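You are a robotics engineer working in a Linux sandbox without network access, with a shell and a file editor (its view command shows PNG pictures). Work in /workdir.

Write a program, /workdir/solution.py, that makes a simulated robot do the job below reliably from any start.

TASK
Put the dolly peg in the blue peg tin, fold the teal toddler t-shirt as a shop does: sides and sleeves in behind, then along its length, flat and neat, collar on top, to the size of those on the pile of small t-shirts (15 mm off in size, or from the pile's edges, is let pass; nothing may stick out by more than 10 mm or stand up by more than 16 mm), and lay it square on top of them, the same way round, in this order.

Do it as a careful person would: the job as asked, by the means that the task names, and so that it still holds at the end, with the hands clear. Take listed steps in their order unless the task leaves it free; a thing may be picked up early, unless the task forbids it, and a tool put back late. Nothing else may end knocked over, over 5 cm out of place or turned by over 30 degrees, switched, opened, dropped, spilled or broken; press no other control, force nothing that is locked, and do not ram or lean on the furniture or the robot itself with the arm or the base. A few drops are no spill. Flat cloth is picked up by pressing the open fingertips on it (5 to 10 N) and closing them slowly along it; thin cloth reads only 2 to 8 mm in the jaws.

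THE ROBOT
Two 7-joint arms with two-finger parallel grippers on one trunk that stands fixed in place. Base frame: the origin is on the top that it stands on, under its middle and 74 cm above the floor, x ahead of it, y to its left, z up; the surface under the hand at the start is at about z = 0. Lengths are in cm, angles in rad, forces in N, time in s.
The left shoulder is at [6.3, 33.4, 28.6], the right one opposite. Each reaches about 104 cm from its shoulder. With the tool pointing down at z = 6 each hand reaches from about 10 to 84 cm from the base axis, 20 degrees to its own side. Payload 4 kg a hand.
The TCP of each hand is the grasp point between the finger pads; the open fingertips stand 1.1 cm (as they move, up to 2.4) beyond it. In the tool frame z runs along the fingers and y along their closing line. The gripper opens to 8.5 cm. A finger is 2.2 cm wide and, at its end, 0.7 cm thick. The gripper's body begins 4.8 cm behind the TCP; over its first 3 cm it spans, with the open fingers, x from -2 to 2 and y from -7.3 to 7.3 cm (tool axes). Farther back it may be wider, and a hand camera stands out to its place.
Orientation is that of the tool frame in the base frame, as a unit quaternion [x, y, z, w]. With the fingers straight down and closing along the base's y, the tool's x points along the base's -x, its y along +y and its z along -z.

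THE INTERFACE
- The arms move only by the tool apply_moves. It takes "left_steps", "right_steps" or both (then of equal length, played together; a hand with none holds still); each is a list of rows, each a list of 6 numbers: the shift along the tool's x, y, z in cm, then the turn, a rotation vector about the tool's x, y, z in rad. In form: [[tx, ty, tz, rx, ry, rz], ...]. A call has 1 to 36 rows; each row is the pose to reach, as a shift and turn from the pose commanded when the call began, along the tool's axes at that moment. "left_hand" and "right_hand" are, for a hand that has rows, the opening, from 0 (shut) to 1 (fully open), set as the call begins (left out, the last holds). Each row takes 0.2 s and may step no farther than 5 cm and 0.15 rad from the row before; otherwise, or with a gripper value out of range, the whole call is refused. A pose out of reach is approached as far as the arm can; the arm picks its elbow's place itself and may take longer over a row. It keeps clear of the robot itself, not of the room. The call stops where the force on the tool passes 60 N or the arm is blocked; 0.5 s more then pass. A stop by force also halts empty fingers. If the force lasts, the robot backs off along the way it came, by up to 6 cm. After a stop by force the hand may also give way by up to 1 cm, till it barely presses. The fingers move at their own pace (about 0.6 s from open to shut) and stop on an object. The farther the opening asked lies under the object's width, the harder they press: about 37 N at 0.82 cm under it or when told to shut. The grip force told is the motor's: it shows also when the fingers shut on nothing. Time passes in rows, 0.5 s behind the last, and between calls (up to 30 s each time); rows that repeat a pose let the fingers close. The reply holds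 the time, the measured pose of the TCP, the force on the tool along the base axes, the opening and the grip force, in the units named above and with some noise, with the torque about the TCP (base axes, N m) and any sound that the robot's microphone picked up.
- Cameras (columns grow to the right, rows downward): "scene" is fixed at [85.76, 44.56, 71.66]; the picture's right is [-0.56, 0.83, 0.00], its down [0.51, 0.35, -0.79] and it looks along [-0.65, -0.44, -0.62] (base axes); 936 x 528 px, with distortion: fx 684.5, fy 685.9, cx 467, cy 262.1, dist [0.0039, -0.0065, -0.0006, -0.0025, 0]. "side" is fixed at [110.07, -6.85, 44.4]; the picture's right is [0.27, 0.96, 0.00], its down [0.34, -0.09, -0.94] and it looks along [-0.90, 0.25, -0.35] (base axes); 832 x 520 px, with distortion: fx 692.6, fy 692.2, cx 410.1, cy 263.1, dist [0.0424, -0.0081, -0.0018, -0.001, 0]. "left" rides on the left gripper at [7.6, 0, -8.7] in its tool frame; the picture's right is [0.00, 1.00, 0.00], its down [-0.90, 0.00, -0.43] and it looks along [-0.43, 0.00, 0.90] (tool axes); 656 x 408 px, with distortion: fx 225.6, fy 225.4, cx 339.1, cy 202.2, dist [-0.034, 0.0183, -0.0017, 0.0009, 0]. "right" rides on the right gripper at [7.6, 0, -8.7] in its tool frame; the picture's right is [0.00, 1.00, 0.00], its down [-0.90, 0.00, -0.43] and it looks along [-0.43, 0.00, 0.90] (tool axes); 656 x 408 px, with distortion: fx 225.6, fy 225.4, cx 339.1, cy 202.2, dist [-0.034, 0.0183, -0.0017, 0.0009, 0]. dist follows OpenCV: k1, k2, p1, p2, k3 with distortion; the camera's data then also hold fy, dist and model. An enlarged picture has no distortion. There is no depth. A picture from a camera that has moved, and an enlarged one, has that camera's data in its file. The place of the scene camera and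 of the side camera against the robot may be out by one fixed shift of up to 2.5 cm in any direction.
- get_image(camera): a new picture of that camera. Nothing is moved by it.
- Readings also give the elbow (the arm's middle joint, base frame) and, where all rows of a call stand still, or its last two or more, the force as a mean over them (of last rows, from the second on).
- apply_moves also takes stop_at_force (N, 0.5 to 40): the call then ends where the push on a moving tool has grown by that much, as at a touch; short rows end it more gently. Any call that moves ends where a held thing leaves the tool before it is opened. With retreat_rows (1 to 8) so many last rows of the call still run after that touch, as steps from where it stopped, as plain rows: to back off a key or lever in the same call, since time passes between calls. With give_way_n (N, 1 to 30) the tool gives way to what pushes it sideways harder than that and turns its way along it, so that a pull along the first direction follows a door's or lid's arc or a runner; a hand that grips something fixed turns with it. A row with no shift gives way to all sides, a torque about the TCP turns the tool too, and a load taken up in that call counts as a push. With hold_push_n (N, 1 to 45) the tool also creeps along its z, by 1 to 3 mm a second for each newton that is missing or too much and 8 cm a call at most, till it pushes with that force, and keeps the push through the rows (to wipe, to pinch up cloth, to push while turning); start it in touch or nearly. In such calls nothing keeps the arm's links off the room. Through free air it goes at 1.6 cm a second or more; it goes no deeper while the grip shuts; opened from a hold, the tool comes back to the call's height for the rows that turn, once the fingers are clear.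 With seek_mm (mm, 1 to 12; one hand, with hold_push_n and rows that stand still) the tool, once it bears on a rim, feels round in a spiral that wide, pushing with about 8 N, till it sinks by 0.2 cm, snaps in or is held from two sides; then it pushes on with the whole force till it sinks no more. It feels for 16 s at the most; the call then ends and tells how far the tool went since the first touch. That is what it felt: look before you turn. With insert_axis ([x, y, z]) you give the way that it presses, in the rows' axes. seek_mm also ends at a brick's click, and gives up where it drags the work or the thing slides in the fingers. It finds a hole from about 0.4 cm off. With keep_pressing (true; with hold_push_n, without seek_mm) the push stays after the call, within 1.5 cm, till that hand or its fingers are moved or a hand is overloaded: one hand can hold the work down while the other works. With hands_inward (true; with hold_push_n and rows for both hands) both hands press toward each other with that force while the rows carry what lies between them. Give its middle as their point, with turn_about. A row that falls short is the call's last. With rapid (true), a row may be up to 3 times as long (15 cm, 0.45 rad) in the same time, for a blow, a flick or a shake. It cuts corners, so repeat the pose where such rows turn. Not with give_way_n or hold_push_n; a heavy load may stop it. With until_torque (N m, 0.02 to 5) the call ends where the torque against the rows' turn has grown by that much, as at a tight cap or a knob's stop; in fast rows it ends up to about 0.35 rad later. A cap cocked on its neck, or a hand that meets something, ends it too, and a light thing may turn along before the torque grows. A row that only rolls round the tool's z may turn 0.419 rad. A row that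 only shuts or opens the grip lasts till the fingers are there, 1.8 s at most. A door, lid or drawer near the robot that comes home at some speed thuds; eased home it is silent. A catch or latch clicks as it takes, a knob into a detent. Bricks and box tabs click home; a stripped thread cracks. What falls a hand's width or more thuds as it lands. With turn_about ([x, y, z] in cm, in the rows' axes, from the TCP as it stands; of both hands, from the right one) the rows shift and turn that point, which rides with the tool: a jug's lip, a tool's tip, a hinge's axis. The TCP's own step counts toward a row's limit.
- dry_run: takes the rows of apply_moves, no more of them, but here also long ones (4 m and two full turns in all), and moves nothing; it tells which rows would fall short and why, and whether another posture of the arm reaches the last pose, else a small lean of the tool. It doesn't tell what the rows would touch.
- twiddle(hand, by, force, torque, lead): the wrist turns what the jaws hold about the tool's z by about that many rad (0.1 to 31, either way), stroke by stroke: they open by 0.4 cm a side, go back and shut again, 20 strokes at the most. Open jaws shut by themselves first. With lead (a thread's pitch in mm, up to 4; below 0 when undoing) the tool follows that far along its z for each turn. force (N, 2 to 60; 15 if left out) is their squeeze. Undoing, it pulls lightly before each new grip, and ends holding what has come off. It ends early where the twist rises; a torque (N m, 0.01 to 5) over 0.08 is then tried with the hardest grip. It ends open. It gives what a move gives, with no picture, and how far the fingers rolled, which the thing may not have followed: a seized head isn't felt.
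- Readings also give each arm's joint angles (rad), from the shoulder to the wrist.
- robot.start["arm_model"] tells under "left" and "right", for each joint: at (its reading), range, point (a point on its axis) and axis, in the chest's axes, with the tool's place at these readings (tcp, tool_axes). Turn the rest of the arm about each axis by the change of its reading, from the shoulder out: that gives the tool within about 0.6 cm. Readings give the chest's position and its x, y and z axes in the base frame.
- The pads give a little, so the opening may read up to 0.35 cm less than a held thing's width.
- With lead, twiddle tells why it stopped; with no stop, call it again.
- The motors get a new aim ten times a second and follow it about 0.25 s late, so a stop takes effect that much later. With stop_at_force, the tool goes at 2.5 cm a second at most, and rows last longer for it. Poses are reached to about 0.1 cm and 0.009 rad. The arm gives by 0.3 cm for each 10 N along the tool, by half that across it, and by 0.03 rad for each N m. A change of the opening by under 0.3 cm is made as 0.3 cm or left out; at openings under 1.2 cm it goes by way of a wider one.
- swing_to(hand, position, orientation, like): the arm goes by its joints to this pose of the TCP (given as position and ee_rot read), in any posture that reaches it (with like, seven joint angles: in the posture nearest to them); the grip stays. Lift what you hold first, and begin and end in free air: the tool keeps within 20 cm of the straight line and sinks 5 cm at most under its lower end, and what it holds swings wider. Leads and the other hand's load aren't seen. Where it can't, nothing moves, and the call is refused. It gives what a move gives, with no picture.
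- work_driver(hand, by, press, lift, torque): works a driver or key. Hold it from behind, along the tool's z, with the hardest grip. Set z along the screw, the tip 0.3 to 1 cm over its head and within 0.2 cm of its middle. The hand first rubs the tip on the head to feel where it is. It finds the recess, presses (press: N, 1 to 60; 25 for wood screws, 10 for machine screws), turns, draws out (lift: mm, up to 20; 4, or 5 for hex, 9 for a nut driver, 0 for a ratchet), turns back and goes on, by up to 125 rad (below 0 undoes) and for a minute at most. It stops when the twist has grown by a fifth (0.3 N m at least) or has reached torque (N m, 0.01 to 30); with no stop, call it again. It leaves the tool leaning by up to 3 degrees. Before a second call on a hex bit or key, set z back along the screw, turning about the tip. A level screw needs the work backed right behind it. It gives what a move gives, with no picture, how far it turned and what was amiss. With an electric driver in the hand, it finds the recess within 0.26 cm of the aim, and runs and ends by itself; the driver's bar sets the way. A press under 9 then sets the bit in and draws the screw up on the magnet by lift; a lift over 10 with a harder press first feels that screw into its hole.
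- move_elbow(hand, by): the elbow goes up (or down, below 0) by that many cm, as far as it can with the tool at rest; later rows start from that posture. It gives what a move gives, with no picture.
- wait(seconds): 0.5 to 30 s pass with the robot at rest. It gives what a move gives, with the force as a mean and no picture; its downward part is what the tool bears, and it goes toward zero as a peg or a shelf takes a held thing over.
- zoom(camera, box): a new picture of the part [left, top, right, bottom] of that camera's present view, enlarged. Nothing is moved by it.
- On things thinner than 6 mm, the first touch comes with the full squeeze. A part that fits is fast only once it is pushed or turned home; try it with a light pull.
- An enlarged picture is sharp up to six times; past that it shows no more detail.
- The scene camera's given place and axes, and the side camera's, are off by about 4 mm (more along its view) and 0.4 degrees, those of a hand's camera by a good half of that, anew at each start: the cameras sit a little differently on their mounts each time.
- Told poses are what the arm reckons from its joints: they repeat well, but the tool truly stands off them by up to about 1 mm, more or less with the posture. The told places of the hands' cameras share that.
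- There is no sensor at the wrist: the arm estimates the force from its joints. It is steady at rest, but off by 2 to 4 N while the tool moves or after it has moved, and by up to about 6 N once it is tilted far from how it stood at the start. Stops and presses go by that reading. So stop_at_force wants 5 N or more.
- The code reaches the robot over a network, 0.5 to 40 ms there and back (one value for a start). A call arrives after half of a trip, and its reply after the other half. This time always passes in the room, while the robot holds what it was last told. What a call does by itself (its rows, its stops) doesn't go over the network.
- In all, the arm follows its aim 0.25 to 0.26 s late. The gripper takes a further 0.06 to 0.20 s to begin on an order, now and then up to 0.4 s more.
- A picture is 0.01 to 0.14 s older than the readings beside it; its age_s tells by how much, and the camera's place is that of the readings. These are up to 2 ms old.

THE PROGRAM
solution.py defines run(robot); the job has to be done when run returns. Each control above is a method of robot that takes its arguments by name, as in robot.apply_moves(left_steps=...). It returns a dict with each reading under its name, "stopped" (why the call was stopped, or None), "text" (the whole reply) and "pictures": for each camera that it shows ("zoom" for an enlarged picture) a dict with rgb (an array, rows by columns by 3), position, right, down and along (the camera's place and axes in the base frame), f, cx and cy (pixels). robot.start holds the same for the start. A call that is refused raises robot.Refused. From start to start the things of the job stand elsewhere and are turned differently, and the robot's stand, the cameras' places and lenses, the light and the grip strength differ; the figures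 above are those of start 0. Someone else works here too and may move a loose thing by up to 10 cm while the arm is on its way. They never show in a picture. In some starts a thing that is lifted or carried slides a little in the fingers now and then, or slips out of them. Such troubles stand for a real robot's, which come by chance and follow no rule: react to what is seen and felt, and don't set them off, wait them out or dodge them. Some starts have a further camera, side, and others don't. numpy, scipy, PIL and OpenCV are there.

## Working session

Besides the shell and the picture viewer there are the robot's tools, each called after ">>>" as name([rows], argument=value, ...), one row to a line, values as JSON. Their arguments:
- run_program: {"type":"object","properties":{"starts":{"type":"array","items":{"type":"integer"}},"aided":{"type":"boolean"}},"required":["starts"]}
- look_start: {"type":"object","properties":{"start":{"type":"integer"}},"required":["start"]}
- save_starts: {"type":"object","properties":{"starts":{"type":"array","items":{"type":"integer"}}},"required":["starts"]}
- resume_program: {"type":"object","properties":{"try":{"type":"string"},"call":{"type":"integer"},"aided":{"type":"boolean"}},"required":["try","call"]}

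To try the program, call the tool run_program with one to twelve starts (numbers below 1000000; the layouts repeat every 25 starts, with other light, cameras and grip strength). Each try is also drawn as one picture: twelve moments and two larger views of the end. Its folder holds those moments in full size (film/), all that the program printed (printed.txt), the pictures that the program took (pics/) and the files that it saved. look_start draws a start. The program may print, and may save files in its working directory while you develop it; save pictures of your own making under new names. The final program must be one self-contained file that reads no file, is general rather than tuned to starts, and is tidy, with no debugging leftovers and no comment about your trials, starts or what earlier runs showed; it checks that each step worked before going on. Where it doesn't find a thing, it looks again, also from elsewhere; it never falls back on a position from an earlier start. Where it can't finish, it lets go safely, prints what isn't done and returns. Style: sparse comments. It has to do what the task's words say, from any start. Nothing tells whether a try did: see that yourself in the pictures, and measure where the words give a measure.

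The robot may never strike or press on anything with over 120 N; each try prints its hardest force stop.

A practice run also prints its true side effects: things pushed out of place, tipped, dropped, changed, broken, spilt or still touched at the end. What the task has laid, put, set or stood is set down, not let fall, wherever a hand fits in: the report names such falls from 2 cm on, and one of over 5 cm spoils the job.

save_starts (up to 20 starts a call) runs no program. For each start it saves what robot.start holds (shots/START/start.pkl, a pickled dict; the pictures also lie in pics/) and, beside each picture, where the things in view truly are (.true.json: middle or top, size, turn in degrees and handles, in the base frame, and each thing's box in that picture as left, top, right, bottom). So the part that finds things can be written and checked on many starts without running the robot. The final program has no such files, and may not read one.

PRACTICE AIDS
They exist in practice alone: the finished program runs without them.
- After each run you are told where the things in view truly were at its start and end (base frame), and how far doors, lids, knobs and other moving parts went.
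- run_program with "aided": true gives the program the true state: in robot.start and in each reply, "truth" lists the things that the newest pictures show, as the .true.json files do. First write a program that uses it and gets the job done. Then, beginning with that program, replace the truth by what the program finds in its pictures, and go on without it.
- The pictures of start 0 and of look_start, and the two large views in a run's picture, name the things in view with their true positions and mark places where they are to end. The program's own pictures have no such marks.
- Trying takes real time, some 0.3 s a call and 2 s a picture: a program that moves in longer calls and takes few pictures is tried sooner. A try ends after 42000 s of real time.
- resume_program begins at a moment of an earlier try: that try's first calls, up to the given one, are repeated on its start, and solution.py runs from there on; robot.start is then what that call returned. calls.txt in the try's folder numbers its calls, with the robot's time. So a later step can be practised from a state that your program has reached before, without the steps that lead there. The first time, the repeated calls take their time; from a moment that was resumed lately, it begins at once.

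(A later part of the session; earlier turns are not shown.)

View /workdir/runs/042_start605/film.png

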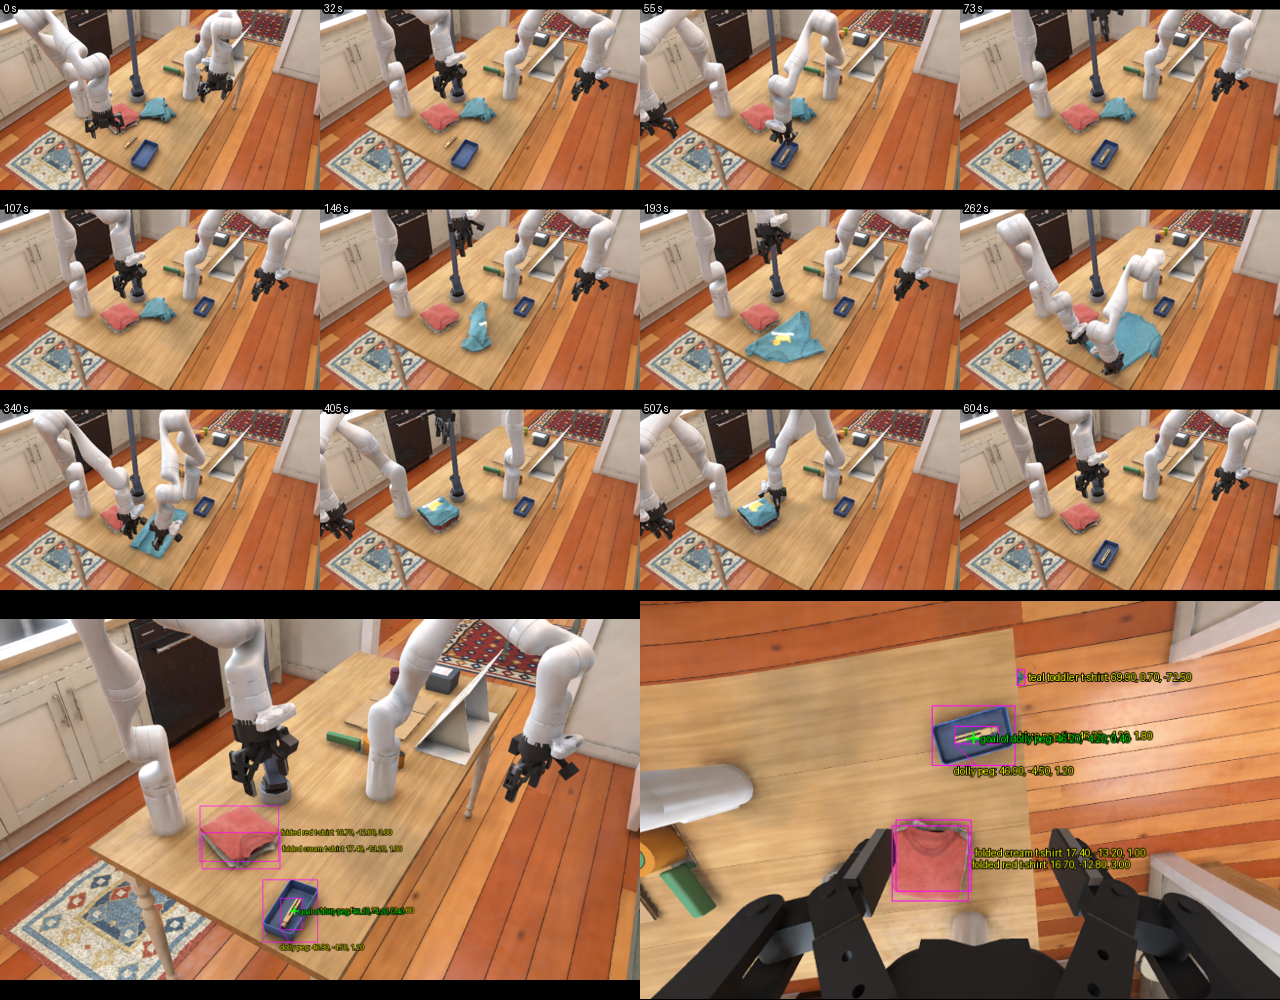

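```bash
cd /workdir; grep -h -o "the [a-z ]* leant on something, up to [0-9]* N" runs/0[34]*/log.txt | sort | uniq -c; grep -l "leant on" runs/0[34]*/log.txt; echo; grep -h -o "the arm would meet [a-z' ]*;" runs/03[5-9]*/log.txt runs/04*/log.txt | sort | uniq -c; echo; for f in runs/03[5-9]*/log.txt runs/04*/log.txt; do grep -A2 "GO CUT" $f | grep -v "tee \[" | grep -v "^--" | grep -v "GO CUT" | cut -c1-200 | sed "s|^|$(basename $(dirname $f)) |"; done | head -60
```

```text
      1 the left forearm leant on something, up to 10 N
      1 the left forearm leant on something, up to 20 N
      1 the left forearm leant on something, up to 23 N
runs/035_start478/log.txt
runs/038_start592/log.txt
runs/042_start610/log.txt

    231 the arm would meet the other arm;
    315 the arm would meet the robot's body;

035_start475 [   75r  52.4s] peg move True  | l [43.5, 11.6, 12.3] w2.61 g0.0 F[-1.1, -0.5, 0.0] | r [45.9, -50.9, 28.4] w8.52 g0.0 F[0.8, 0.8, -1.8]
035_start475 [  119r  94.0s] tin down {'name': 'blue peg tin', 'centre': [1.1, -17.9, 1.8], 'size': [15.0, 8.0, 3.5], 'yaw': -127.0, 'tilt': 0, 'foot_top_z': [0.0, 3.5]} STOP  | l [-2.6, -16.5, 4.9] w0.27 g16.3 F[
035_start475 [ 2392r 497.9s] tin down {'name': 'blue peg tin', 'centre': [43.3, 11.8, 1.8], 'size': [15.0, 8.0, 3.5], 'yaw': 166.0, 'tilt': 0, 'foot_top_z': [0.0, 3.5]} STOP  | l [44.1, 15.5, 4.4] w0.27 g16.5 F[-2
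035_start476 [   73r  51.2s] peg move True  | l [46.3, 21.5, 12.1] w2.61 g0.0 F[2.9, 0.1, -1.8] | r [46.0, -50.9, 28.3] w8.5 g0.1 F[-0.6, -0.9, 1.2]
035_start476         left hand out of reach, approached as far as the arm can: row 9 (row 9: joint 3, 7 at its end (1 is at the shoulder); short by 0.3 cm and 0.017 rad)
035_start476         left hand out of reach, approached as far as the arm can: row 2 (row 2: joint 3, 7 at its end (1 is at the shoulder); short by 0.4 cm and 0.035 rad)
035_start478 [   78r  52.8s] peg move True  | l [49.3, 13.1, 12.3] w2.61 g0.1 F[1.3, 0.2, -1.1] | r [45.8, -51.1, 28.4] w8.51 g0.0 F[1.8, 1.5, 1.5]
035_start478 [  122r  96.3s] tin down {'name': 'blue peg tin', 'centre': [6.0, 52.6, 1.8], 'size': [15.0, 8.0, 3.5], 'yaw': -116.0, 'tilt': 0, 'foot_top_z': [0.0, 3.5]} STOP  | l [9.9, 51.6, 4.7] w0.26 g24.7 F[-1.
035_start478         left hand out of reach, approached as far as the arm can: row 18 (row 18: the arm would meet the robot's body; short by 3.0 cm and 0.035 rad) / the left forearm leant on something, up to 10 N
035_start479 [   72r  50.9s] peg move True  | l [52.1, 24.7, 12.1] w2.61 g0.1 F[-1.2, -1.5, -0.3] | r [46.1, -51.0, 28.4] w8.5 g0.1 F[2.8, -0.3, 1.5]
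035_start479 [  108r  87.5s] tin down {'name': 'blue peg tin', 'centre': [58.9, -3.4, 1.8], 'size': [15.0, 8.0, 3.5], 'yaw': -89.0, 'tilt': 0, 'foot_top_z': [0.0, 3.5]} STOP  | l [62.8, -4.5, 5.1] w0.27 g40.2 F[-1
035_start480 [   78r  52.8s] peg move True  | l [46.0, 51.0, 28.5] w8.51 g0.1 F[1.1, -0.6, -0.6] | r [46.3, -4.5, 12.0] w2.59 g0.0 F[0.4, 0.4, -1.5]
035_start480         left hand out of reach, approached as far as the arm can: row 1 (row 1: joint 1 at its end (1 is at the shoulder); short by 2.8 cm and 0.0 rad)
035_start480         left hand out of reach, approached as far as the arm can: row 1 (row 1: joint 1 at its end (1 is at the shoulder); short by 2.7 cm and 0.0 rad)
035_start480         left hand out of reach, approached as far as the arm can: row 3 (row 3: joint 1 at its end (1 is at the shoulder); short by 2.0 cm and 0.0 rad)
035_start480         left hand out of reach, approached as far as the arm can: row 13 (row 13: the arm would meet the robot's body; short by 1.5 cm and 0.035 rad)
035_start482 [   75r  53.0s] peg move True  | l [43.7, 9.1, 12.3] w2.59 g0.0 F[-0.5, 0.4, 0.3] | r [46.0, -51.0, 28.4] w8.52 g0.0 F[-0.8, 0.0, 0.2]
035_start485 [   73r  51.1s] peg move True  | l [46.1, 50.9, 28.5] w8.51 g0.0 F[0.3, -0.1, -0.3] | r [49.3, 3.8, 12.2] w2.59 g0.1 F[-0.6, 0.5, -0.7]
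035_start485 [  117r  95.0s] tin down {'name': 'blue peg tin', 'centre': [17.5, 38.7, 1.8], 'size': [15.0, 8.0, 3.5], 'yaw': -56.0, 'tilt': 0, 'foot_top_z': [0.0, 3.5]} STOP  | l [46.0, 50.9, 28.5] w8.51 g0.0 F[0.
035_start486 [   78r  52.5s] peg move True  | l [46.0, 51.0, 28.4] w8.51 g0.1 F[-0.4, -1.3, -0.3] | r [50.5, -20.0, 12.1] w2.6 g0.0 F[0.9, 0.8, -0.1]
035_start491 [   74r  53.0s] peg move True  | l [52.4, 8.7, 12.1] w2.61 g0.1 F[0.9, -0.7, -2.2] | r [46.0, -50.9, 28.3] w8.52 g0.0 F[-0.2, -0.5, 0.5]
035_start491 [  116r  96.3s] tin down {'name': 'blue peg tin', 'centre': [7.8, 52.1, 1.8], 'size': [15.0, 8.0, 3.5], 'yaw': -130.0, 'tilt': 0, 'foot_top_z': [0.0, 3.5]} STOP  | l [11.2, 50.2, 4.4] w0.27 g37.4 F[0.
035_start491         stops so far: 1 / stopped in row 6 (left hand): the arm was blocked (arm near the other arm); the commanded pose is now the measured one
035_start491         right hand out of reach, approached as far as the arm can: row 5 (row 5: joint 1 at its end (1 is at the shoulder); short by 3.6 cm and 0.0 rad) / stops so far: 1
035_start491         right hand out of reach, approached as far as the arm can: row 1 (row 1: joint 1 at its end (1 is at the shoulder); short by 3.4 cm and 0.0 rad) / stops so far: 1
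035_start492 [   73r  52.5s] peg move True  | l [46.1, 50.9, 28.3] w8.53 g0.0 F[-0.9, -1.2, -2.3] | r [41.0, 2.3, 12.1] w2.6 g0.0 F[1.9, -0.8, 0.7]
035_start492         right hand out of reach, approached as far as the arm can: row 4 (row 4: joint 1 at its end (1 is at the shoulder); short by 3.4 cm and 0.017 rad)
035_start492         right hand out of reach, approached as far as the arm can: row 2 (row 2: joint 1 at its end (1 is at the shoulder); short by 3.5 cm and 0.017 rad)
035_start495 [   80r  54.9s] peg move True  | l [42.5, 18.6, 12.1] w2.6 g0.1 F[0.9, 0.8, -1.6] | r [46.0, -50.9, 28.3] w8.51 g0.1 F[0.2, 0.3, 0.2]
035_start497 [   76r  52.0s] peg move True  | l [46.0, 51.0, 28.4] w8.51 g0.1 F[0.5, -1.1, 2.3] | r [48.5, -28.4, 12.1] w2.61 g0.1 F[-1.6, -1.2, -0.2]
036_start509 [   70r  51.2s] peg move True  | l [46.1, 51.0, 28.4] w8.5 g0.2 F[0.2, 0.5, 0.1] | r [53.6, -18.6, 12.1] w2.59 g0.0 F[0.5, -1.4, -1.0]
036_start521 [   68r  52.5s] peg move True  | l [46.0, 51.1, 28.5] w8.51 g0.0 F[1.5, -1.6, 0.1] | r [53.2, -25.3, 12.1] w2.61 g0.0 F[-0.9, 1.4, -0.9]
036_start522 [   75r  52.0s] peg move True  | l [46.0, 51.0, 28.3] w8.51 g0.1 F[0.5, -1.3, -0.9] | r [48.8, -27.9, 12.1] w2.59 g0.1 F[-1.3, -1.2, 0.8]
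036_start534 [   65r  49.1s] peg move True  | l [46.0, 51.0, 28.5] w8.52 g0.1 F[0.1, -2.1, 2.2] | r [54.2, -18.9, 12.1] w2.6 g0.0 F[0.4, 2.4, -0.6]
036_start546 [   74r  53.2s] peg move True  | l [46.0, 50.9, 28.3] w8.52 g0.0 F[-1.6, -1.7, 1.0] | r [53.0, -25.5, 12.4] w2.64 g0.0 F[-0.3, 0.0, 0.6]
037_start550 [   71r  52.0s] peg move True  | l [46.1, 51.0, 28.4] w8.51 g0.0 F[-0.2, -0.8, -0.3] | r [43.3, 11.4, 12.1] w2.59 g0.1 F[1.9, -0.8, 1.8]
037_start550 [ 6311r 1202.6s] tin down {'name': 'blue peg tin', 'centre': [40.4, 12.4, 1.8], 'size': [15.0, 8.0, 3.5], 'yaw': 163.0, 'tilt': 0, 'foot_top_z': [0.0, 3.5]} STOP  | l [44.1, 15.2, 5.0] w0.29 g25.4 F[-
037_start551 [   62r  51.2s] peg move True  | l [46.6, 22.0, 12.1] w2.61 g0.0 F[0.6, 0.6, -0.1] | r [45.9, -51.0, 28.4] w8.51 g0.1 F[2.2, 1.1, 2.4]
037_start551 [ 6395r 1236.3s] tin down {'name': 'blue peg tin', 'centre': [46.4, 21.6, 1.8], 'size': [15.0, 8.0, 3.5], 'yaw': 6.0, 'tilt': 0, 'foot_top_z': [0.0, 3.5]} STOP  | l [46.0, 25.4, 4.3] w0.26 g30.6 F[1.9
037_start553 [   64r  50.0s] peg move True  | l [46.0, 51.0, 28.4] w8.52 g0.1 F[1.8, -2.8, -0.7] | r [48.7, 12.9, 12.0] w2.6 g0.0 F[-0.1, 0.9, -0.4]
037_start553 [  116r  95.0s] tin down {'name': 'blue peg tin', 'centre': [5.9, 51.6, 1.8], 'size': [15.0, 8.0, 3.5], 'yaw': -116.0, 'tilt': 0, 'foot_top_z': [0.0, 3.5]} STOP  | l [10.1, 51.5, 5.1] w0.29 g37.9 F[-0
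037_start555 [   73r  54.1s] peg move True  | l [46.1, -4.9, 12.3] w2.59 g0.1 F[1.3, 0.3, -2.3] | r [46.1, -51.0, 28.2] w8.53 g0.1 F[-0.2, 0.4, 1.7]
037_start555         left hand out of reach, approached as far as the arm can: row 18 (row 18: the arm would meet the robot's body; short by 0.6 cm and 0.035 rad)
037_start555         left hand out of reach, approached as far as the arm can: row 1 (row 1: the arm would meet the robot's body; short by 0.5 cm and 0.035 rad)
037_start555         left hand out of reach, approached as far as the arm can: row 2 (row 2: the arm would meet the robot's body; short by 2.2 cm and 0.0 rad)
037_start557 [   59r  49.0s] peg move True  | l [46.0, 51.1, 28.5] w8.51 g0.0 F[-0.5, 0.9, 0.3] | r [44.3, 9.4, 12.2] w2.6 g0.0 F[-1.1, 0.8, -0.5]
037_start557 [ 4286r 738.5s] tin down {'name': 'blue peg tin', 'centre': [43.5, 9.3, 1.8], 'size': [15.0, 8.0, 3.5], 'yaw': -53.0, 'tilt': 0, 'foot_top_z': [0.0, 3.5]} STOP  | l [46.1, 51.1, 28.6] w8.51 g0.2 F[0.2
037_start557 [ 7046r 1404.4s] tin down {'name': 'blue peg tin', 'centre': [44.1, 10.0, 1.8], 'size': [15.0, 8.0, 3.5], 'yaw': -53.0, 'tilt': 0, 'foot_top_z': [0.0, 3.5]} STOP  | l [46.0, 51.1, 28.3] w8.47 g0.1 F[0
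037_start560 [   68r  52.7s] peg move True  | l [49.5, 3.7, 12.2] w2.6 g0.1 F[-0.2, -0.1, 0.1] | r [46.0, -51.0, 28.3] w8.51 g0.0 F[1.5, -1.6, 0.5]
037_start560         right hand out of reach, approached as far as the arm can: row 3 (row 3: the arm would meet the other arm; short by 2.6 cm and 0.0 rad)
037_start561 [   68r  50.2s] peg move True  | l [46.0, 51.0, 28.5] w8.53 g0.1 F[-0.3, 1.1, 0.9] | r [50.3, -19.3, 12.1] w2.6 g0.1 F[0.2, 0.6, -1.2]
037_start561 [  117r  91.9s] tin down {'name': 'blue peg tin', 'centre': [14.5, 23.4, 1.8], 'size': [15.0, 8.0, 3.5], 'yaw': 27.0, 'tilt': 0, 'foot_top_z': [0.0, 3.5]} STOP  | l [46.0, 51.1, 28.4] w8.53 g0.0 F[-1.
037_start561         left hand out of reach, approached as far as the arm can: row 2 (row 2: the arm would meet the other arm; short by 0.6 cm and 0.0 rad)
037_start564 [   71r  52.5s] peg move True  | l [48.8, 6.7, 12.2] w2.59 g0.1 F[0.5, -0.8, -0.8] | r [46.1, -50.9, 28.4] w8.53 g0.0 F[1.8, 0.5, -1.1]
037_start564 [  120r  92.3s] tin down {'name': 'blue peg tin', 'centre': [59.6, -3.3, 1.8], 'size': [15.0, 8.0, 3.5], 'yaw': 47.0, 'tilt': 0, 'foot_top_z': [0.0, 3.5]} STOP  | l [45.9, 51.0, 28.4] w8.48 g0.0 F[1.3
037_start564         left hand out of reach, approached as far as the arm can: row 2 (row 2: joint 1 at its end (1 is at the shoulder); short by 3.2 cm and 0.017 rad)
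037_start564         left hand out of reach, approached as far as the arm can: row 4 (row 4: joint 1 at its end (1 is at the shoulder); short by 3.4 cm and 0.017 rad)
037_start564         left hand out of reach, approached as far as the arm can: row 1 (row 1: joint 1 at its end (1 is at the shoulder); short by 4.1 cm and 0.0 rad)
037_start564         left hand out of reach, approached as far as the arm can: row 6 (row 6: joint 1 at its end (1 is at the shoulder); short by 1.9 cm and 0.0 rad)
037_start566 [   72r  52.0s] peg move True  | l [45.9, 51.1, 28.4] w8.53 g0.1 F[-1.6, -0.9, 0.5] | r [53.0, 8.8, 12.2] w2.6 g0.0 F[0.6, -0.6, -0.6]
```

```bash
cd /workdir; for f in runs/035_start478 runs/038_start592 runs/042_start610; do echo == $f; grep -B9 -A3 "leant on" $f/log.txt | grep -v "tee \[" | cut -c1-330; done; grep -n -i "lean" runs/042_start610/calls.txt | head; head -c 1500 runs/042_start610/calls.txt
```

```text
== runs/035_start478
        corners miss [[0.6, 0.1], [3.7, 3.9]] cover [[-26.9, -35.4], [0.5, 3.4]] creased True
   plan side 24 routes cost 6.1 best: total 6 own 0 later 3 cpu 100
MOVE side
        widths [0.23, 0.2] [8.1, 9.8]
[ 2230r 526.4s]  pinch True {'right': [8.84, 20.54, 0.05, 3.76, 0.01, 0.01], 'left': [29.85, 35.55, 0.05, 0.62, -0.05, -0.04]}  | l [30.2, 35.5, 2.6] w0.2 g28.4 F[-0.6, -1.6, 9.8] | r [8.9, 20.5, 2.7] w0.23 g28.9 F[0.8, -1.5, 8.1]
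        joints [[-0.403, 0.574, -0.342, 2.456, 0.677, 0.243, 1.962], [1.824, 0.897, 0.52, 1.543, -0.527, 0.834, -0.494]]
[ 2460r 547.5s]    GO CUT  | l [26.7, 17.0, 5.8] w0.2 g29.0 F[0.1, 0.1, -1.3] | r [51.2, 9.7, 3.3] w0.23 g28.5 F[-0.9, -0.5, 1.0]
        left hand out of reach, approached as far as the arm can: row 18 (row 18: the arm would meet the robot's body; short by 3.0 cm and 0.035 rad) / the left forearm leant on something, up to 10 N
[ 2481r 549.2s]  carry False {'right': [52.03, 11.11, 1.4, 5.5, 0.34, 0.61], 'left': [26.65, 17.42, 1.4, 2.36, 0.34, 0.61]}  | l [25.9, 16.1, 3.2] w0.2 g28.8 F[0.8, -0.1, -2.1] | r [51.4, 9.7, 3.0] w0.23 g28.5 F[-2.2, -0.8, 1.6]
   -> open angle 20 place [26.7, 14.6] took 302r {'red': ([30.3, -14.7], -67.0), 'peg': ([6.0, 52.6], -116.0)}
== runs/038_start592
        slack 1.32 flaws [18.3, 20.0, 6.9] offset 48.9
   plan strip 4 routes cost 0.0  cpu 102
MOVE strip
        widths [0.23, 0.29] [2.6, 5.9]
[ 1948r 459.7s]  pinch True {'right': [57.63, -4.34, 0.05, 1.96, -0.0, 0.0], 'left': [49.21, 18.26, 0.05, 1.96, 0.0, -0.0]}  | l [49.4, 18.4, 2.7] w0.29 g26.0 F[-0.4, 2.0, 5.9] | r [57.6, -4.3, 2.6] w0.23 g25.5 F[1.2, -1.3, 2.6]
        joints [[0.49, 0.742, 0.246, 1.824, -0.283, 0.606, 1.103], [0.887, 1.061, 0.792, 1.314, -0.785, 1.077, -1.168]]
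[ 1993r 463.4s]  carry True {'right': [51.2, -8.61, 1.4, 1.96, 0.58, 0.39], 'left': [33.66, 7.94, 1.4, 1.96, 0.58, 0.39]}  | l [32.4, 7.1, 3.2] w0.23 g25.6 F[0.1, 1.8, 3.9] | r [49.9, -9.5, 3.3] w0.23 g26.6 F[2.8, -0.7, -0.1]
        the left forearm leant on something, up to 20 N
   -> strip angle 121 place [37.4, 3.1] took 89r {'red': ([19.4, -14.5], -59.0), 'peg': ([23.1, 32.2], 130.0)}
[ 2018r 470.0s] SEE 12 strip  | l [33.0, 7.2, 48.2] w8.53 g0.0 F[0.4, 0.9, 0.3] | r [45.9, -51.0, 28.5] w3.04 g0.1 F[2.3, -0.6, -1.8]
== runs/042_start610
   plan side 18 routes cost 25.5 best: total 20 own 3 later 5 cpu 89
MOVE side
        widths [0.24, 0.24] [6.6, 2.5]
[ 1581r 353.5s]  pinch True {'right': [5.51, 22.25, 0.05, 3.55, 0.15, 0.08], 'left': [30.16, 32.86, 0.05, 0.41, -0.05, -0.02]}  | l [30.2, 33.0, 2.7] w0.24 g43.5 F[0.0, 1.0, 2.5] | r [5.2, 22.0, 2.8] w0.24 g43.9 F[2.2, -2.3, 6.6]
        joints [[-0.803, 0.976, -1.197, 2.435, 1.319, 0.888, 1.335], [1.553, 0.864, -0.202, 1.541, 0.476, 0.742, -1.618]]
   short 6.9 time: 369.7 / left_position: [23.33, 18.89, 8.76] / left_ee_rot: [0.922, -0.277, 0.034, -0.27] / left_ft_force: [-2.2, 0.3, 1.7] / left_moment: [-0.01, -0.16, -0.08] / left_width: 0.2 / left_gripper_force: 43.7 / l
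[ 1855r 369.7s]    GO CUT  | l [23.3, 18.9, 8.8] w0.2 g43.7 F[-2.2, 0.3, 1.7] | r [47.6, 10.7, 4.7] w0.24 g44.2 F[-0.4, 0.3, 1.1]
        left hand out of reach, approached as far as the arm can: row 23 (row 23: the arm would meet the robot's body; short by 3.7 cm and 0.105 rad) / the left forearm leant on something, up to 23 N
[ 1910r 372.7s]  carry False {'right': [47.89, 11.59, 1.4, 5.7, 0.3, 0.63], 'left': [22.1, 15.93, 1.4, 2.56, 0.3, 0.63]}  | l [21.4, 14.5, 3.2] w0.2 g43.7 F[-1.5, -0.4, 0.9] | r [47.2, 10.3, 3.1] w0.24 g43.5 F[0.1, -1.0, 3.2]
   -> open angle 12 place [22.5, 13.4] took 414r {'peg': ([16.8, 39.8], -52.0), 'red': ([21.5, -18.0], -29.0)}
1 8.3 s swing_to
2 15.9 s swing_to
3 16.0 s get_image
4 16.0 s get_image
5 16.1 s dry_run
6 20.1 s apply_moves
7 20.1 s get_image
8 20.3 s dry_run
9 25.2 s apply_moves
10 25.2 s get_image
11 25.3 s zoom
12 32.1 s dry_run
13 36.6 s apply_moves
14 36.6 s get_image
15 36.7 s zoom
16 38.3 s dry_run
17 43.6 s apply_moves
18 43.6 s dry_run
19 43.7 s get_image
20 45.7 s apply_moves
21 47.0 s apply_moves
22 48.2 s apply_moves
23 50.1 s apply_moves
24 50.1 s get_image
25 52.0 s apply_moves
26 53.8 s apply_moves
27 54.7 s apply_moves
28 55.8 s apply_moves
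29 55.9 s dry_run
30 59.7 s apply_moves
31 59.7 s get_image
32 59.7 s zoom
33 60.2 s dry_run
34 64.0 s apply_moves
35 64.0 s get_image
36 64.0 s zoom
37 64.2 s dry_run
38 70.0 s apply_moves
39 70.1 s get_image
40 70.1 s zoom
41 70.7 s dry_run
42 76.4 s apply_moves
43 76.4 s get_image
44 76.4 s zoom
45 76.6 s dry_run
46 81.7 s apply_moves
47 81.7 s get_image
48 84.1 s dry_run
49 87.8 s apply_moves
50 87.8 s dry_run
51 88.8 s apply_moves
52 90.5 s apply_moves
53 91.6 s apply_moves
54 97.3 s apply_moves
55 98.5 s apply_moves
56 99.4 s apply_moves
57 100.5 s apply_moves
58 100.6 s dry_run
59 107.4 s apply_moves
60 107.4 s get_image
61 107.5 s dry_run
62 112.8 s apply_moves
63 112.9 s get_image
64 112.9 s zoom
65 113.1 s dry_run
66 119.4 s apply_moves
67 119.4 s get_image
68 119.5 s zoom
69 124.6 s dry_run
70 128.3 s apply_moves
71 128.3 s dry_run
72 129.2 s apply_moves
73 130.4 s apply_moves
74 135.9 s apply_moves
75 143.7 s apply_moves
7
```

```bash
cd /workdir; cat dev/kin.py | head -60; cat dev/base.py; cat src/e10.py; cat src/x5.txt; cat dev/mock.py | head -120
```

```text
class Arm:
    """Forward and inverse kinematics from the robot's own arm model."""

    def __init__(self, model, chest):
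        self.q0 = np.array(model["at"])
        self.range = np.array(model["range"])
        self.points = np.array(model["point"]) + chest
        self.axes = np.array([unit(a) for a in model["axis"]])
        self.tcp = np.array(model["tcp"]) + chest
        self.rot = Rot.from_matrix(np.array(model["tool_axes"]).T).as_matrix()

    def forward(self, q):
        r, t = np.eye(3), np.zeros(3)
        points, axes = np.empty((7, 3)), np.empty((7, 3))
        for i in range(7):
            points[i], axes[i] = r @ self.points[i] + t, r @ self.axes[i]
            turn = cv2.Rodrigues(axes[i] * (q[i] - self.q0[i]))[0]
            r, t = turn @ r, turn @ (t - points[i]) + points[i]
        return r @ self.tcp + t, r @ self.rot, points, axes

    def inverse(self, p, rot, q, rounds=40):
        q, goal = np.array(q, float), rot.as_matrix()
        for _ in range(rounds):
            tcp, r, points, axes = self.forward(q)
            err = np.r_[(p - tcp) / 30, cv2.Rodrigues(goal @ r.T)[0].ravel()]
            if np.linalg.norm(err) < 2e-3:
                return q
            jac = np.vstack([np.cross(axes, tcp - points).T / 30, axes.T])
            dq = jac.T @ np.linalg.solve(jac @ jac.T + 2e-3 * np.eye(6), err)
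            q += dq * min(1, 0.4 / np.abs(dq).max())
        return None
import math
import numpy as np
import cv2
from scipy.spatial.transform import Rotation as Rot, Slerp

SIDES = ("left", "right")
UP = np.array([0.0, 0.0, 1.0])


def unit(v):
    v = np.asarray(v, float)
    return v / (np.linalg.norm(v) + 1e-12)


def at(p, z):
    return np.array([p[0], p[1], z], float)


def down(yaw=0.0):
    """Fingers straight down; the hand's camera looks toward the heading yaw."""
    return Rot.from_euler("z", yaw) * Rot.from_quat([0, 1, 0, 0])


def tool(z, x):
    z = unit(z)
    x = unit(np.asarray(x, float) - z * np.dot(x, z))
    return Rot.from_matrix(np.stack([x, np.cross(z, x), z], 1))


class Bot:
    def __init__(self, robot):
        self.robot = robot
        self.last = robot.start
        self.cmd = {s: self.pose(s) for s in SIDES}

    def pose(self, s):
        return np.array(self.last[s + "_position"], float), Rot.from_quat(self.last[s + "_ee_rot"])

    def pos(self, s):
        return self.pose(s)[0]

    def width(self, s):
        return self.last[s + "_width"]

    def force(self, s):
        return np.array(self.last[s + "_ft_force"], float)

    def play(self, paths, grip=None, **opts):
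        n = len(next(iter(paths.values())))
        for i in range(0, n, 36):
            args = dict(opts)
            for s, path in paths.items():
                p0, r0 = self.cmd[s]
                args[s + "_steps"] = [
                    [round(float(v), 4) for v in (*r0.inv().apply(p - p0), *(r0.inv() * r).as_rotvec())]
                    for p, r in path[i:i + 36]]
                if grip and s in grip:
                    args[s + "_hand"] = float(np.clip(grip[s] / 8.5, 0, 1))
            self.last = self.robot.apply_moves(**args)
            cut = bool(self.last["stopped"]) or "out of reach" in self.last["text"]
            for s, path in paths.items():
                end = path[i:i + 36][-1]
                off = np.linalg.norm(end[0] - self.pos(s))
                self.cmd[s] = self.pose(s) if cut or off > 1.5 or "hold_push_n" in opts else end
            if cut:
                return False
        return True

    def move(self, goals, step=3.5, turn=0.12, grip=None, rest=0, **opts):
        """goals: side -> pose or list of poses (position, rotation or None); both hands keep in step."""
        goals = {s: g if isinstance(g, list) else [g] for s, g in goals.items()}
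        now = {s: self.cmd[s] for s in goals}
        paths = {s: [] for s in goals}
        for k in range(len(next(iter(goals.values())))):
            to = {s: (np.array(g[k][0], float), now[s][1] if g[k][1] is None else g[k][1]) for s, g in goals.items()}
            n = max(max(np.linalg.norm(to[s][0] - now[s][0]) / step,
                        (now[s][1].inv() * to[s][1]).magnitude() / turn) for s in goals)
            n = max(1, math.ceil(n))
            for s in goals:
                rv = (now[s][1].inv() * to[s][1]).as_rotvec()
                for t in np.arange(1, n + 1) / n:
                    paths[s].append((now[s][0] + t * (to[s][0] - now[s][0]), now[s][1] * Rot.from_rotvec(t * rv)))
            now = to
        for s in goals:
            paths[s] += [now[s]] * rest
        return self.play(paths, grip, **opts)

    def grip(self, grip, rows=1, **opts):
        return self.play({s: [self.cmd[s]] * rows for s in grip}, grip, **opts)

    def picture(self, cam):
        return self.robot.get_image(camera=cam)["pictures"][cam]
def setup(robot,n,stage,angle,place,pile0=None):
    instrument()
    W=Worker(robot); f=f'/workdir/cache/{n}.pkl'
    un=lambda t:(tuple(t.frame),t.size); th=lambda t:Thing(Frame(*t[0]),t[1])
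    if os.path.exists(f):
        room,W.colours,W.eyes,tin,pile=pickle.load(open(f,'rb')); W.room.__dict__.update(room); W.room.tin,W.room.pile=th(tin),th(pile)
    else:
        W.survey()
        if pile0: W.room.pile=Thing(Frame(np.array(pile0[:2]),math.radians(pile0[2])),np.array([17.3,19.0])); W.room.follow(W.view(W.look(STATIONS[0]),TABLE,3.2),99)
        else: W.locate('pile',find_pile)
        pickle.dump(({k:v for k,v in W.room.__dict__.items() if k not in('tin','pile')},W.colours,W.eyes,un(W.room.tin),un(W.room.pile)),open(f,'wb'))
    S=ShirtWork.__new__(ShirtWork); S.worker,S.room,S.planner=W,W.room,W.planner
    S.catalogue=Catalogue(); S.place=np.array(place,float); S.pile=W.room.pile
    S.tin=TinWork(PegWork(W)); S.size=S.pile.size+(0.7,1.1); S.width,S.length=S.size-GROWTH; S.stage,S.angle,S.folded_at,S.slides=stage,math.radians(angle),[],4
    return W,S
NP=[0]
def save(rgb,tag):
    NP[0]+=1; im=np.ascontiguousarray(np.asarray(rgb)[...,::-1]); im=cv2.resize(im,(480,300),interpolation=cv2.INTER_AREA)
    cv2.putText(im,tag,(3,14),0,.5,(0,0,0),3); cv2.putText(im,tag,(3,14),0,.5,(0,255,255),1); cv2.imwrite(f'k{NP[0]:03d}.jpg',im,[1,90])
def peek(b,tag,sides=SIDES):
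    for s in sides: save(b.robot.zoom(camera=s,box=[239,170,439,295])['pictures']['zoom']['rgb'],f'{tag} {s[0]} w{b.width(s)}')
def far(b,tag,p,r=18,cams=('side',)):
    st=pickle.load(open(f'/workdir/runs/cams{startno()}.pkl','rb')) if os.path.exists(f'/workdir/runs/cams{startno()}.pkl') else None
    if st is None:
        st={}
        for c in ('side','scene'):
            try: st[c]=b.picture(c)
            except b.robot.Refused: pass
        pickle.dump(st,open(f'/workdir/runs/cams{startno()}.pkl','wb'))
    for c in cams:
        pic=st.get(c) or st['scene']; c=c if c in st else 'scene'; uv=project(pic,p); R=r*pic['f']/norm(np.array(p)-pic['position']); h,w=pic['rgb'].shape[:2]
        u,v=np.clip(uv[0],R,w-R),np.clip(uv[1],R*.625,h-R*.625)
        save(b.robot.zoom(camera=c,box=[int(u-R),int(v-R*.625),int(u+R),int(v+R*.625)])['pictures']['zoom']['rgb'],tag)
def watch(W):
    b=W.bot; pinch,carry,let_go=Worker.pinch,Worker.carry,Worker.let_go
    mid=lambda sides:np.mean([b.cmd[s][:3] for s in sides],0)
    def pinch2(self,poses):
        ok=pinch(self,poses); peek(b,'pinch',poses); return ok
    def carry2(self,paths):
        ok=carry(self,paths); peek(b,'end',paths); far(b,'end',mid(paths)); return ok
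    def let_go2(self,sides,*a,**k):
        p=mid(sides); let_go(self,sides,*a,**k); far(b,'left',p)
    Worker.pinch,Worker.carry,Worker.let_go=pinch2,carry2,let_go2
def pop():
    L=open('/workdir/q.txt').read().strip().split('\n'); open('/workdir/q.txt','w').write('\n'.join(L[1:])); log('Q',L[0]); return eval(L[0])
def run(robot):
    try: experiment(robot)
    except Exception:
        import traceback; log(traceback.format_exc()); print('CRASH',traceback.format_exc())
    log('end',round(time.time()-T0))
def carry_keys(hold,ends,way,depth,floor,drag,pitch,end_z,bulge):
    keys=lifting(hold,ends-way*(depth+drag),way,depth+floor-3)
    end=pose(ends,floor+end_z,keys[-1][...,3],-way*pitch); B=pose(way*bulge[0],bulge[1],0)
    return keys+[keys[-1]+(end-keys[-1])*t+B*math.sin(t*math.pi) for t in (0.25,0.5,0.75,1)]
def trial(W,S,block,rims,end='foot',inset=1.8,jaws=5.0,gx=6.8,lead=4.3,drag=5,pitch=0,end_z=1.5,depth=19,bulge=(2,2),pause=0,step=4.6,step2=4.6,film=0,spread=0,go=True):
    b=W.bot; f=S.pile.frame; sg=1 if end=='foot' else -1
    hold=hold_rim(rims[end]*1,sg*along(block.angle),inset)
    mid=hold.points.mean(0); hold=Hold(mid+(hold.points-mid)*gx/6.8,hold.yaws)
    y=lead-S.size[1]/2 if end=='foot' else S.size[1]/2-1.6-lead
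    ends=f.place([(s*(gx+spread),y) for s in -BOTH])
    keys=carry_keys(hold,ends,-sg*along(f.angle),depth,Room.LOW,drag,pitch,end_z,bulge)
    ms=S.moves('stacked',keys,f,(0,0)); r=W.approach(ms,jaws)
    if not r: log('no route'); return
    P=by_side(r.poses,r.hands)
    for s,p in P.items(): log('   ',s,'leans',fm(f.local(f.centre+p[7:,4:]),2),'yaw',fm(p[1:,3],2))
    if not W.pinch({s:p[1] for s,p in P.items()},jaws): return
    c=at(f.centre,10)
    if film: far(b,'pinch',at(mid,1),12,('side','scene'))
    b.go({s:p[2:4] for s,p in P.items()},step=step) if film else 0
    if film: far(b,'up',at(mid,12),20,('side','scene'))
    if film or pause or step!=step2:
        b.go({s:np.vstack([p[4 if film else 2:8]]+[p[7]]*pause) for s,p in P.items()},step=step)
        if film:
            far(b,'hang',c,22,('side','scene'))
            for k in range(8,12):
                b.go({s:p[k:k+1] for s,p in P.items()},step=step2); far(b,f'key{k}',c,20,('side','scene'))
        else: b.go({s:p[8:12] for s,p in P.items()},step=step2)
    else: b.go({s:p[2:12] for s,p in P.items()},step=step)
    show(b,'laid')
    W.let_go(P,away={s:p[-1] for s,p in P.items()})
    S.stage,S.place,S.angle='stacked',f.centre,f.angle
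    c=S.see(); return c
def experiment(robot):
    W,S=setup(robot,592,'packet',122.6,(31.4,11.9))
    fn='/workdir/cache/592b.pkl'
    if not os.path.exists(fn):
        c=S.see(); bl=c.block(S.angle); fr=bl.frame
        top=np.array([c.rim(p,-along(fr.angle)) for p in fr.place([(s*GRIP_X,bl.size[1]/2) for s in BOTH])])
        pickle.dump((tuple(fr),dict(foot=S.foot(c,bl),top=top)),open(fn,'wb'))
    fr,rims=pickle.load(open(fn,'rb')); k=pop(); press=k.pop('press',0)
    c=trial(W,S,Frame(*fr),rims,**k)
    if c and press: S.press_flat(c); S.stage='pressed'; S.see()
def pts(b):
    t=tee(b); r=tru(b).get('folded red t-shirt'); return np.array(t['own_corners']+[t['neck']]),t['top_z'],r and (r['centre'][:2],r['yaw'])
def loc(S,b,tag):
    p,z,r=pts(b); log(f'      {tag}: pts',fm(S.pile.frame.local(p[:,:2])),'top',z,'red',r)
def drag(W,S,c,spots,jaws=4.0,z=0.9,gain=1.0,turn=0,step=1.0,film=0):
    b=W.bot; f=S.pile.frame; bl=c.block(S.angle); floor=Room.LOW-0.2
    a=bl.frame.place(spots); e=a+(f.place(spots)-a)*gain; yaw=heading(left_of(along(f.angle)))+turn+np.zeros(len(spots))
    keys=[pose(a,floor+5.5,yaw),pose(a,floor+z,yaw),pose(e,floor+z,yaw+gain*wrap(f.angle-bl.frame.angle)),pose(e,floor+5.5,yaw+gain*wrap(f.angle-bl.frame.angle))]
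    r=W.approach(W.planner.routes(keys),jaws); P=by_side(r.poses,r.hands)
    for p in P.values(): p[1:3,2]+=norm(p[1:3,4:])
    log('   drag',fm(f.local(a)),'->',fm(f.local(e)),'leans',fm([p[1,4:] for p in P.values()],2)); loc(S,b,'before')
    b.go({s:p[1:2] for s,p in P.items()},step=2); loc(S,b,'down'); log('      F',[b.last[s+'_ft_force'] for s in P])
    b.go({s:p[2:3] for s,p in P.items()},step=step); loc(S,b,'moved'); log('      F',[b.last[s+'_ft_force'] for s in P])
    if film: far(b,'drag',at(f.centre,6),16,('side','scene'))
    b.go({s:p[3:] for s,p in P.items()},step=2); loc(S,b,'up')
def push(W,S,c,edge,where,beyond=0.0,jaws=8.5,z=0.4,step=1.0,film=0):
    b=W.bot; f=S.pile.frame; floor=Room.LOW-0.2; n=np.array(edge,float); half=abs(dot(n,S.size/2)); t=left_of(n)
    e=f.place([n*(half+1.1-beyond)+np.abs(t)*where]); a=e+f.way([n*4.0]); yaw=heading(f.way([n]))
    keys=[pose(a,floor+5.5,yaw),pose(a,floor+z,yaw),pose(e,floor+z,yaw),pose(e+f.way([n*1.5]),floor+z+0.5,yaw),pose(e+f.way([n*1.5]),floor+5.5,yaw)]
    r=W.approach(W.planner.routes(keys),jaws); P=by_side(r.poses,r.hands)
    log('   push',edge,fm(f.local(e)),'leans',fm([p[1,4:] for p in P.values()],2),list(P)); loc(S,b,'before')
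    b.go({s:p[1:2] for s,p in P.items()},step=3); b.go({s:p[2:3] for s,p in P.items()},step=step); loc(S,b,'moved')
    if film: far(b,'push',at(f.centre,6),16,('side','scene'))
    b.go({s:p[3:] for s,p in P.items()},step=2); loc(S,b,'up')
def experiment(robot):
    W,S=setup(robot,592,'packet',122.6,(31.4,11.9))
    fr,rims=pickle.load(open('/workdir/cache/592b.pkl','rb')); k,*rest=pop()
    c=trial(W,S,Frame(*fr),rims,**k)
    for k in rest:
        if k=='press': S.press_flat(c); S.stage='pressed'
        elif 'spots' in k: drag(W,S,c,**k)
        else: push(W,S,c,**k)
        c=S.see()
import sys,os,pickle,time; sys.path.insert(0,'/workdir'); sys.path.insert(0,'/workdir/dev')
import numpy as np,cv2,math,glob
from scipy.spatial.transform import Rotation as Rot
exec(''.join(open(f).read() for f in sorted(glob.glob('/workdir/src/[a-y]_*.py'))))
ROOMS=pickle.load(open('/workdir/dev/rooms.pkl','rb'))
def log(*a):
    if 'reach' in a[0] or 'slide' in a[0] or ' tin' in a[0] or 'berth' in a[0]: print(*a)
def show(*a): pass
def tru(b): return {}
def fm(a,n=1): return np.round(a,n).tolist()
def keep(*a): pass
def relief(p,grid,levels):
    h=np.full(grid.shape,6.0); M=relief.M; M.nrel=getattr(M,'nrel',0)+1
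    if M.nrel==1: h[np.abs(M.pile.local(grid.all_places())[...,0])>6]=7.5
    return h
TEAL=(115,170,175)
KINDS=[f'arm{i}' for i in range(5,19)]+[f'body{i}' for i in range(7,19)]+[f'own{i}' for i in range(10,19)]+[f'room{i}' for i in range(10,19)]+['near','far','wrist','out','elbow','twist','lean']
def kind(j): return 'cross' if j==0 else 'LR'[(j-1)//51]+':'+KINDS[(j-1)%51]
def layers(frame,crease):
    p=dense(PATTERN,0.5); b=crease.beyond(p)[:,None]; n=along(crease.angle); on=p-b*n
    out=[]
    for m,q in ((b[:,0]<0,p),(b[:,0]>0,crease.mirrored(p))):
        if m.any():
            k=int(np.argmax(m&~np.roll(m,1))); out.append(frame.place(np.roll(q,-k,0)[np.roll(m,-k)]))
    return out
class Mock:
    class Refused(Exception): pass
    def __init__(s,n):
        s.start=pickle.load(open(f'/workdir/shots/{n}/start.pkl','rb')); s.room=ROOMS[n]; T=s.room['truth']
        s.st=dict(s.start); s.st['text']=''; s.st['stopped']=None; s.ncall=0; s.worst=0; s.worker=None
        F=lambda t,a=0:Frame(xy(T[t]['centre']),math.radians(T[t]['yaw']+a))
        s.tin,s.pile,s.peg=F('blue peg tin'),F('folded red t-shirt',90),F('dolly peg'); s.cloth=[s.room['heap']]; s.cz=0.5; s.print=None; s.pegz=1; s.q={}
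        s.pegheld=None; s.tinheld=None; s.tinpath=[]
        if "notin" in sys.argv: s.tin=Frame(np.array([200.,0]),0)
    def rep(s,**k): s.ncall+=1; return dict(s.st,**k)
    def setp(s,h,p,r,q7=None):
        s.st[h+'_position']=[float(v) for v in p]; s.st[h+'_ee_rot']=list(r.as_quat())
        if q7 is not None: s.st[h+'_joint angles']=[0]*6+[q7]
        b=s.worker.bot; keep=b.last; b.last=s.st; q=b.measured(h); b.last=keep
        s.st[h+'_joint angles']=[0]*6+[SIGN[h]*float(b.arm[h].twist(q))]; s.q[h]=q
    def swing_to(s,hand,position,orientation,like):
        if s.st['time']>25: print('   SWING',hand,np.round(position))
        s.setp(hand,np.array(position),Rot.from_quat(orientation),like[6]); s.st['time']+=6; return s.rep()
    def apply_moves(s,**k):
        hs=[h for h in SIDES if h+'_steps' in k]; n=len(k[hs[0]+'_steps']); assert 1<=n<=36 and all(len(k[h+'_steps'])==n for h in hs)
        assert all(h in hs for h in SIDES if h+'_hand' in k)
        base={h:(np.array(s.st[h+'_position']),Rot.from_quat(s.st[h+'_ee_rot'])) for h in hs}
        for h in hs:
            if h+'_hand' in k:
                w=k[h+'_hand']*8.5; s.st[h+'_width']=max(.3,w)
                if w>1 and s.tinheld and s.tinheld[0]==h: s.tinheld=None; print('   tin at',s.tin.centre.round(1),round(s.tin.angle,2))
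                if w==0 and 1.7<s.q[h][2]<2.4 and norm(s.q[h][:2]-s.tin.centre)<9:
                    g=Frame(s.q[h][:2],s.q[h][3]); s.tinheld=(h,g.local(s.tin.centre),s.tin.angle-g.angle); print('   tin gripped at',s.tin.local(g.centre).round(1))
                if abs(w-0.9)<.01: s.st[h+'_width']=1.3; s.pegheld=h; print('   peg off',(s.peg.local(s.q[h][:2])).round(2))
                elif s.pegheld==h: s.pegheld=None; s.peg=Frame(s.q[h][:2],s.q[h][3]); print('   peg in tin at',s.tin.local(s.peg.centre).round(1),round(wrap(s.peg.angle-s.tin.angle),2))
        P=[]
        for i in range(n):
            for h in hs:
                r=np.array(k[h+'_steps'][i]); prev=np.array(k[h+'_steps'][i-1]) if i else np.zeros(6)
                a=(Rot.from_rotvec(prev[3:]).inv()*Rot.from_rotvec(r[3:])).magnitude()
                assert np.linalg.norm(r[:3]-prev[:3])<=5 and a<=.15,(prev,r,a)
                s.setp(h,base[h][0]+base[h][1].apply(r[:3]),base[h][1]*Rot.from_rotvec(r[3:]))
            P.append([s.q[h] for h in SIDES])
            if s.tinheld:
                h,c,a=s.tinheld; g=Frame(s.q[h][:2],s.q[h][3]); s.peg=s.tin=Frame(g.place(c),g.angle+a); s.tinpath.append((s.tin,s.q[h][2]))
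        f=s.worker.planner.faults(np.array(P))
        if f.max()>3 and s.st['time']>0 and not s.tinheld and not (s.worker.room.tin and min(norm(q[:2]-s.tin.centre) for q in P[-1])<9):
            i,j=np.unravel_index(f.argmax(),f.shape); print('   FAULT',round(f.max(),1),kind(j),np.round(P[i],1).tolist())
        s.st['time']=round(s.st['time']+.2*n+.5,2); return s.rep()
    def dry_run(s,**k): return s.rep(text='every row is in reach')
    def cam(s,h):
        p,r=np.array(s.st[h+'_position']),Rot.from_quat(s.st[h+'_ee_rot'])
        return dict(position=p+r.apply([7.6,0,-8.7]),right=r.apply([0,1,0]),down=r.apply(unit([-.9,0,-.43])),along=r.apply(unit([-.43,0,.9])),f=225.6,cx=339.1,cy=202.2)
    def polys(s):
        yield s.room['top'],0,(200,158,104)
        for o in s.room['others']: yield o,1,(40,40,40)
        yield s.tin.place(rectangle((8,15))),3.2,(60,85,150)
        yield s.pile.place([(-8.6,-9.5),(8.6,-9.5),(8.6,7.5),(4.8,9.5),(-4.8,9.5),(-8.6,7.5)]),3.2,(190,90,80)
        if not s.pegheld:
            if norm(s.peg.centre-s.tin.centre)>4: yield s.peg.place(rectangle((2.6,10.2))),1,(140,110,73)
            yield s.peg.place(rectangle((1.4,9))),1,(235,190,125); yield s.peg.place([(-.17,-4.5),(.17,-4.5),(.17,1),(-.17,1)]),1,(90,70,46)
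        for c in s.cloth: yield c,s.cz,TEAL
        if s.print is not None: yield s.print,s.cz,(240,240,235)
    def draw(s,pic):
        im=np.zeros((408,656,3),np.uint8); im[:]=(150,75,40)
        for poly,z,col in s.polys():
            poly=dense(np.asarray(poly),1.0); uv=project(pic,np.c_[poly,np.full(len(poly),z)+(s.worker.room.ground(poly) if z==.5 else 0)]); uv=uv[np.isfinite(uv).all(1)]
            if len(uv)>2: cv2.fillPoly(im,[np.clip(uv*8,-3e4,3e4).astype(np.int32)],col,cv2.LINE_AA,3)
        pic['rgb']=im; return pic
    def get_image(s,camera): return s.rep(pictures={camera:s.draw(s.cam(camera))})
    def zoom(s,camera,box):
        p=s.cam(camera); k=min(656/(box[2]-box[0]),408/(box[3]-box[1]))
        p.update(f=p['f']*k,cx=328+(p['cx']-(box[0]+box[2])/2)*k,cy=204+(p['cy']-(box[1]+box[3])/2)*k)
        return s.rep(pictures={'zoom':s.draw(p)})
def trial(n,seed=0,peg=True):
    M=Mock(n); relief.M=M; rng=np.random.default_rng(seed); W=Worker(M); M.worker=W; ims=[]; t0=time.time()
    for h in SIDES: M.q[h]=W.bot.cmd[h]
    handle=W.handle; got={}
    def h2(routes,*a):
        r=handle(routes,*a); got['r']=r[0]; return r
    W.handle=h2; pat=W.pat
    def p2(*a):
        ok=pat(*a)
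        if not ok: print('  pat: NO ROUTE')
        return ok
    W.pat=p2; slide=W.slide
    def s2(a,e,*k):
        n=M.ncall; slide(a,e,*k); M.cloth=[M.cloth[0]+(e-a).mean((0,1))]
    W.slide=s2
    class SW(ShirtWork):
        hung=0
        def moves(self,stage,keys,frames,middle,costs=0.0):
            self.planner.tried.clear(); r=super().moves(stage,keys,frames,middle,costs)
            if not r and stage!='packet':
                print(f'  {stage}: NO ROUTE'); self.fails=getattr(self,'fails',0)+1
                for f,p in sorted(self.planner.tried,key=lambda t:t[0].max())[:2]:
                    i,j=np.unravel_index(f.argmax(),f.shape); print('      best',round(float(f.max()),1),kind(j),'key',i,'of',len(p),np.round(p[i],1).tolist())
                if self.fails>4: raise Trouble('stuck')
            for m in r:
                i=int(np.argmin(np.abs(np.ravel(frames.angle)-m.frame.angle)))
```

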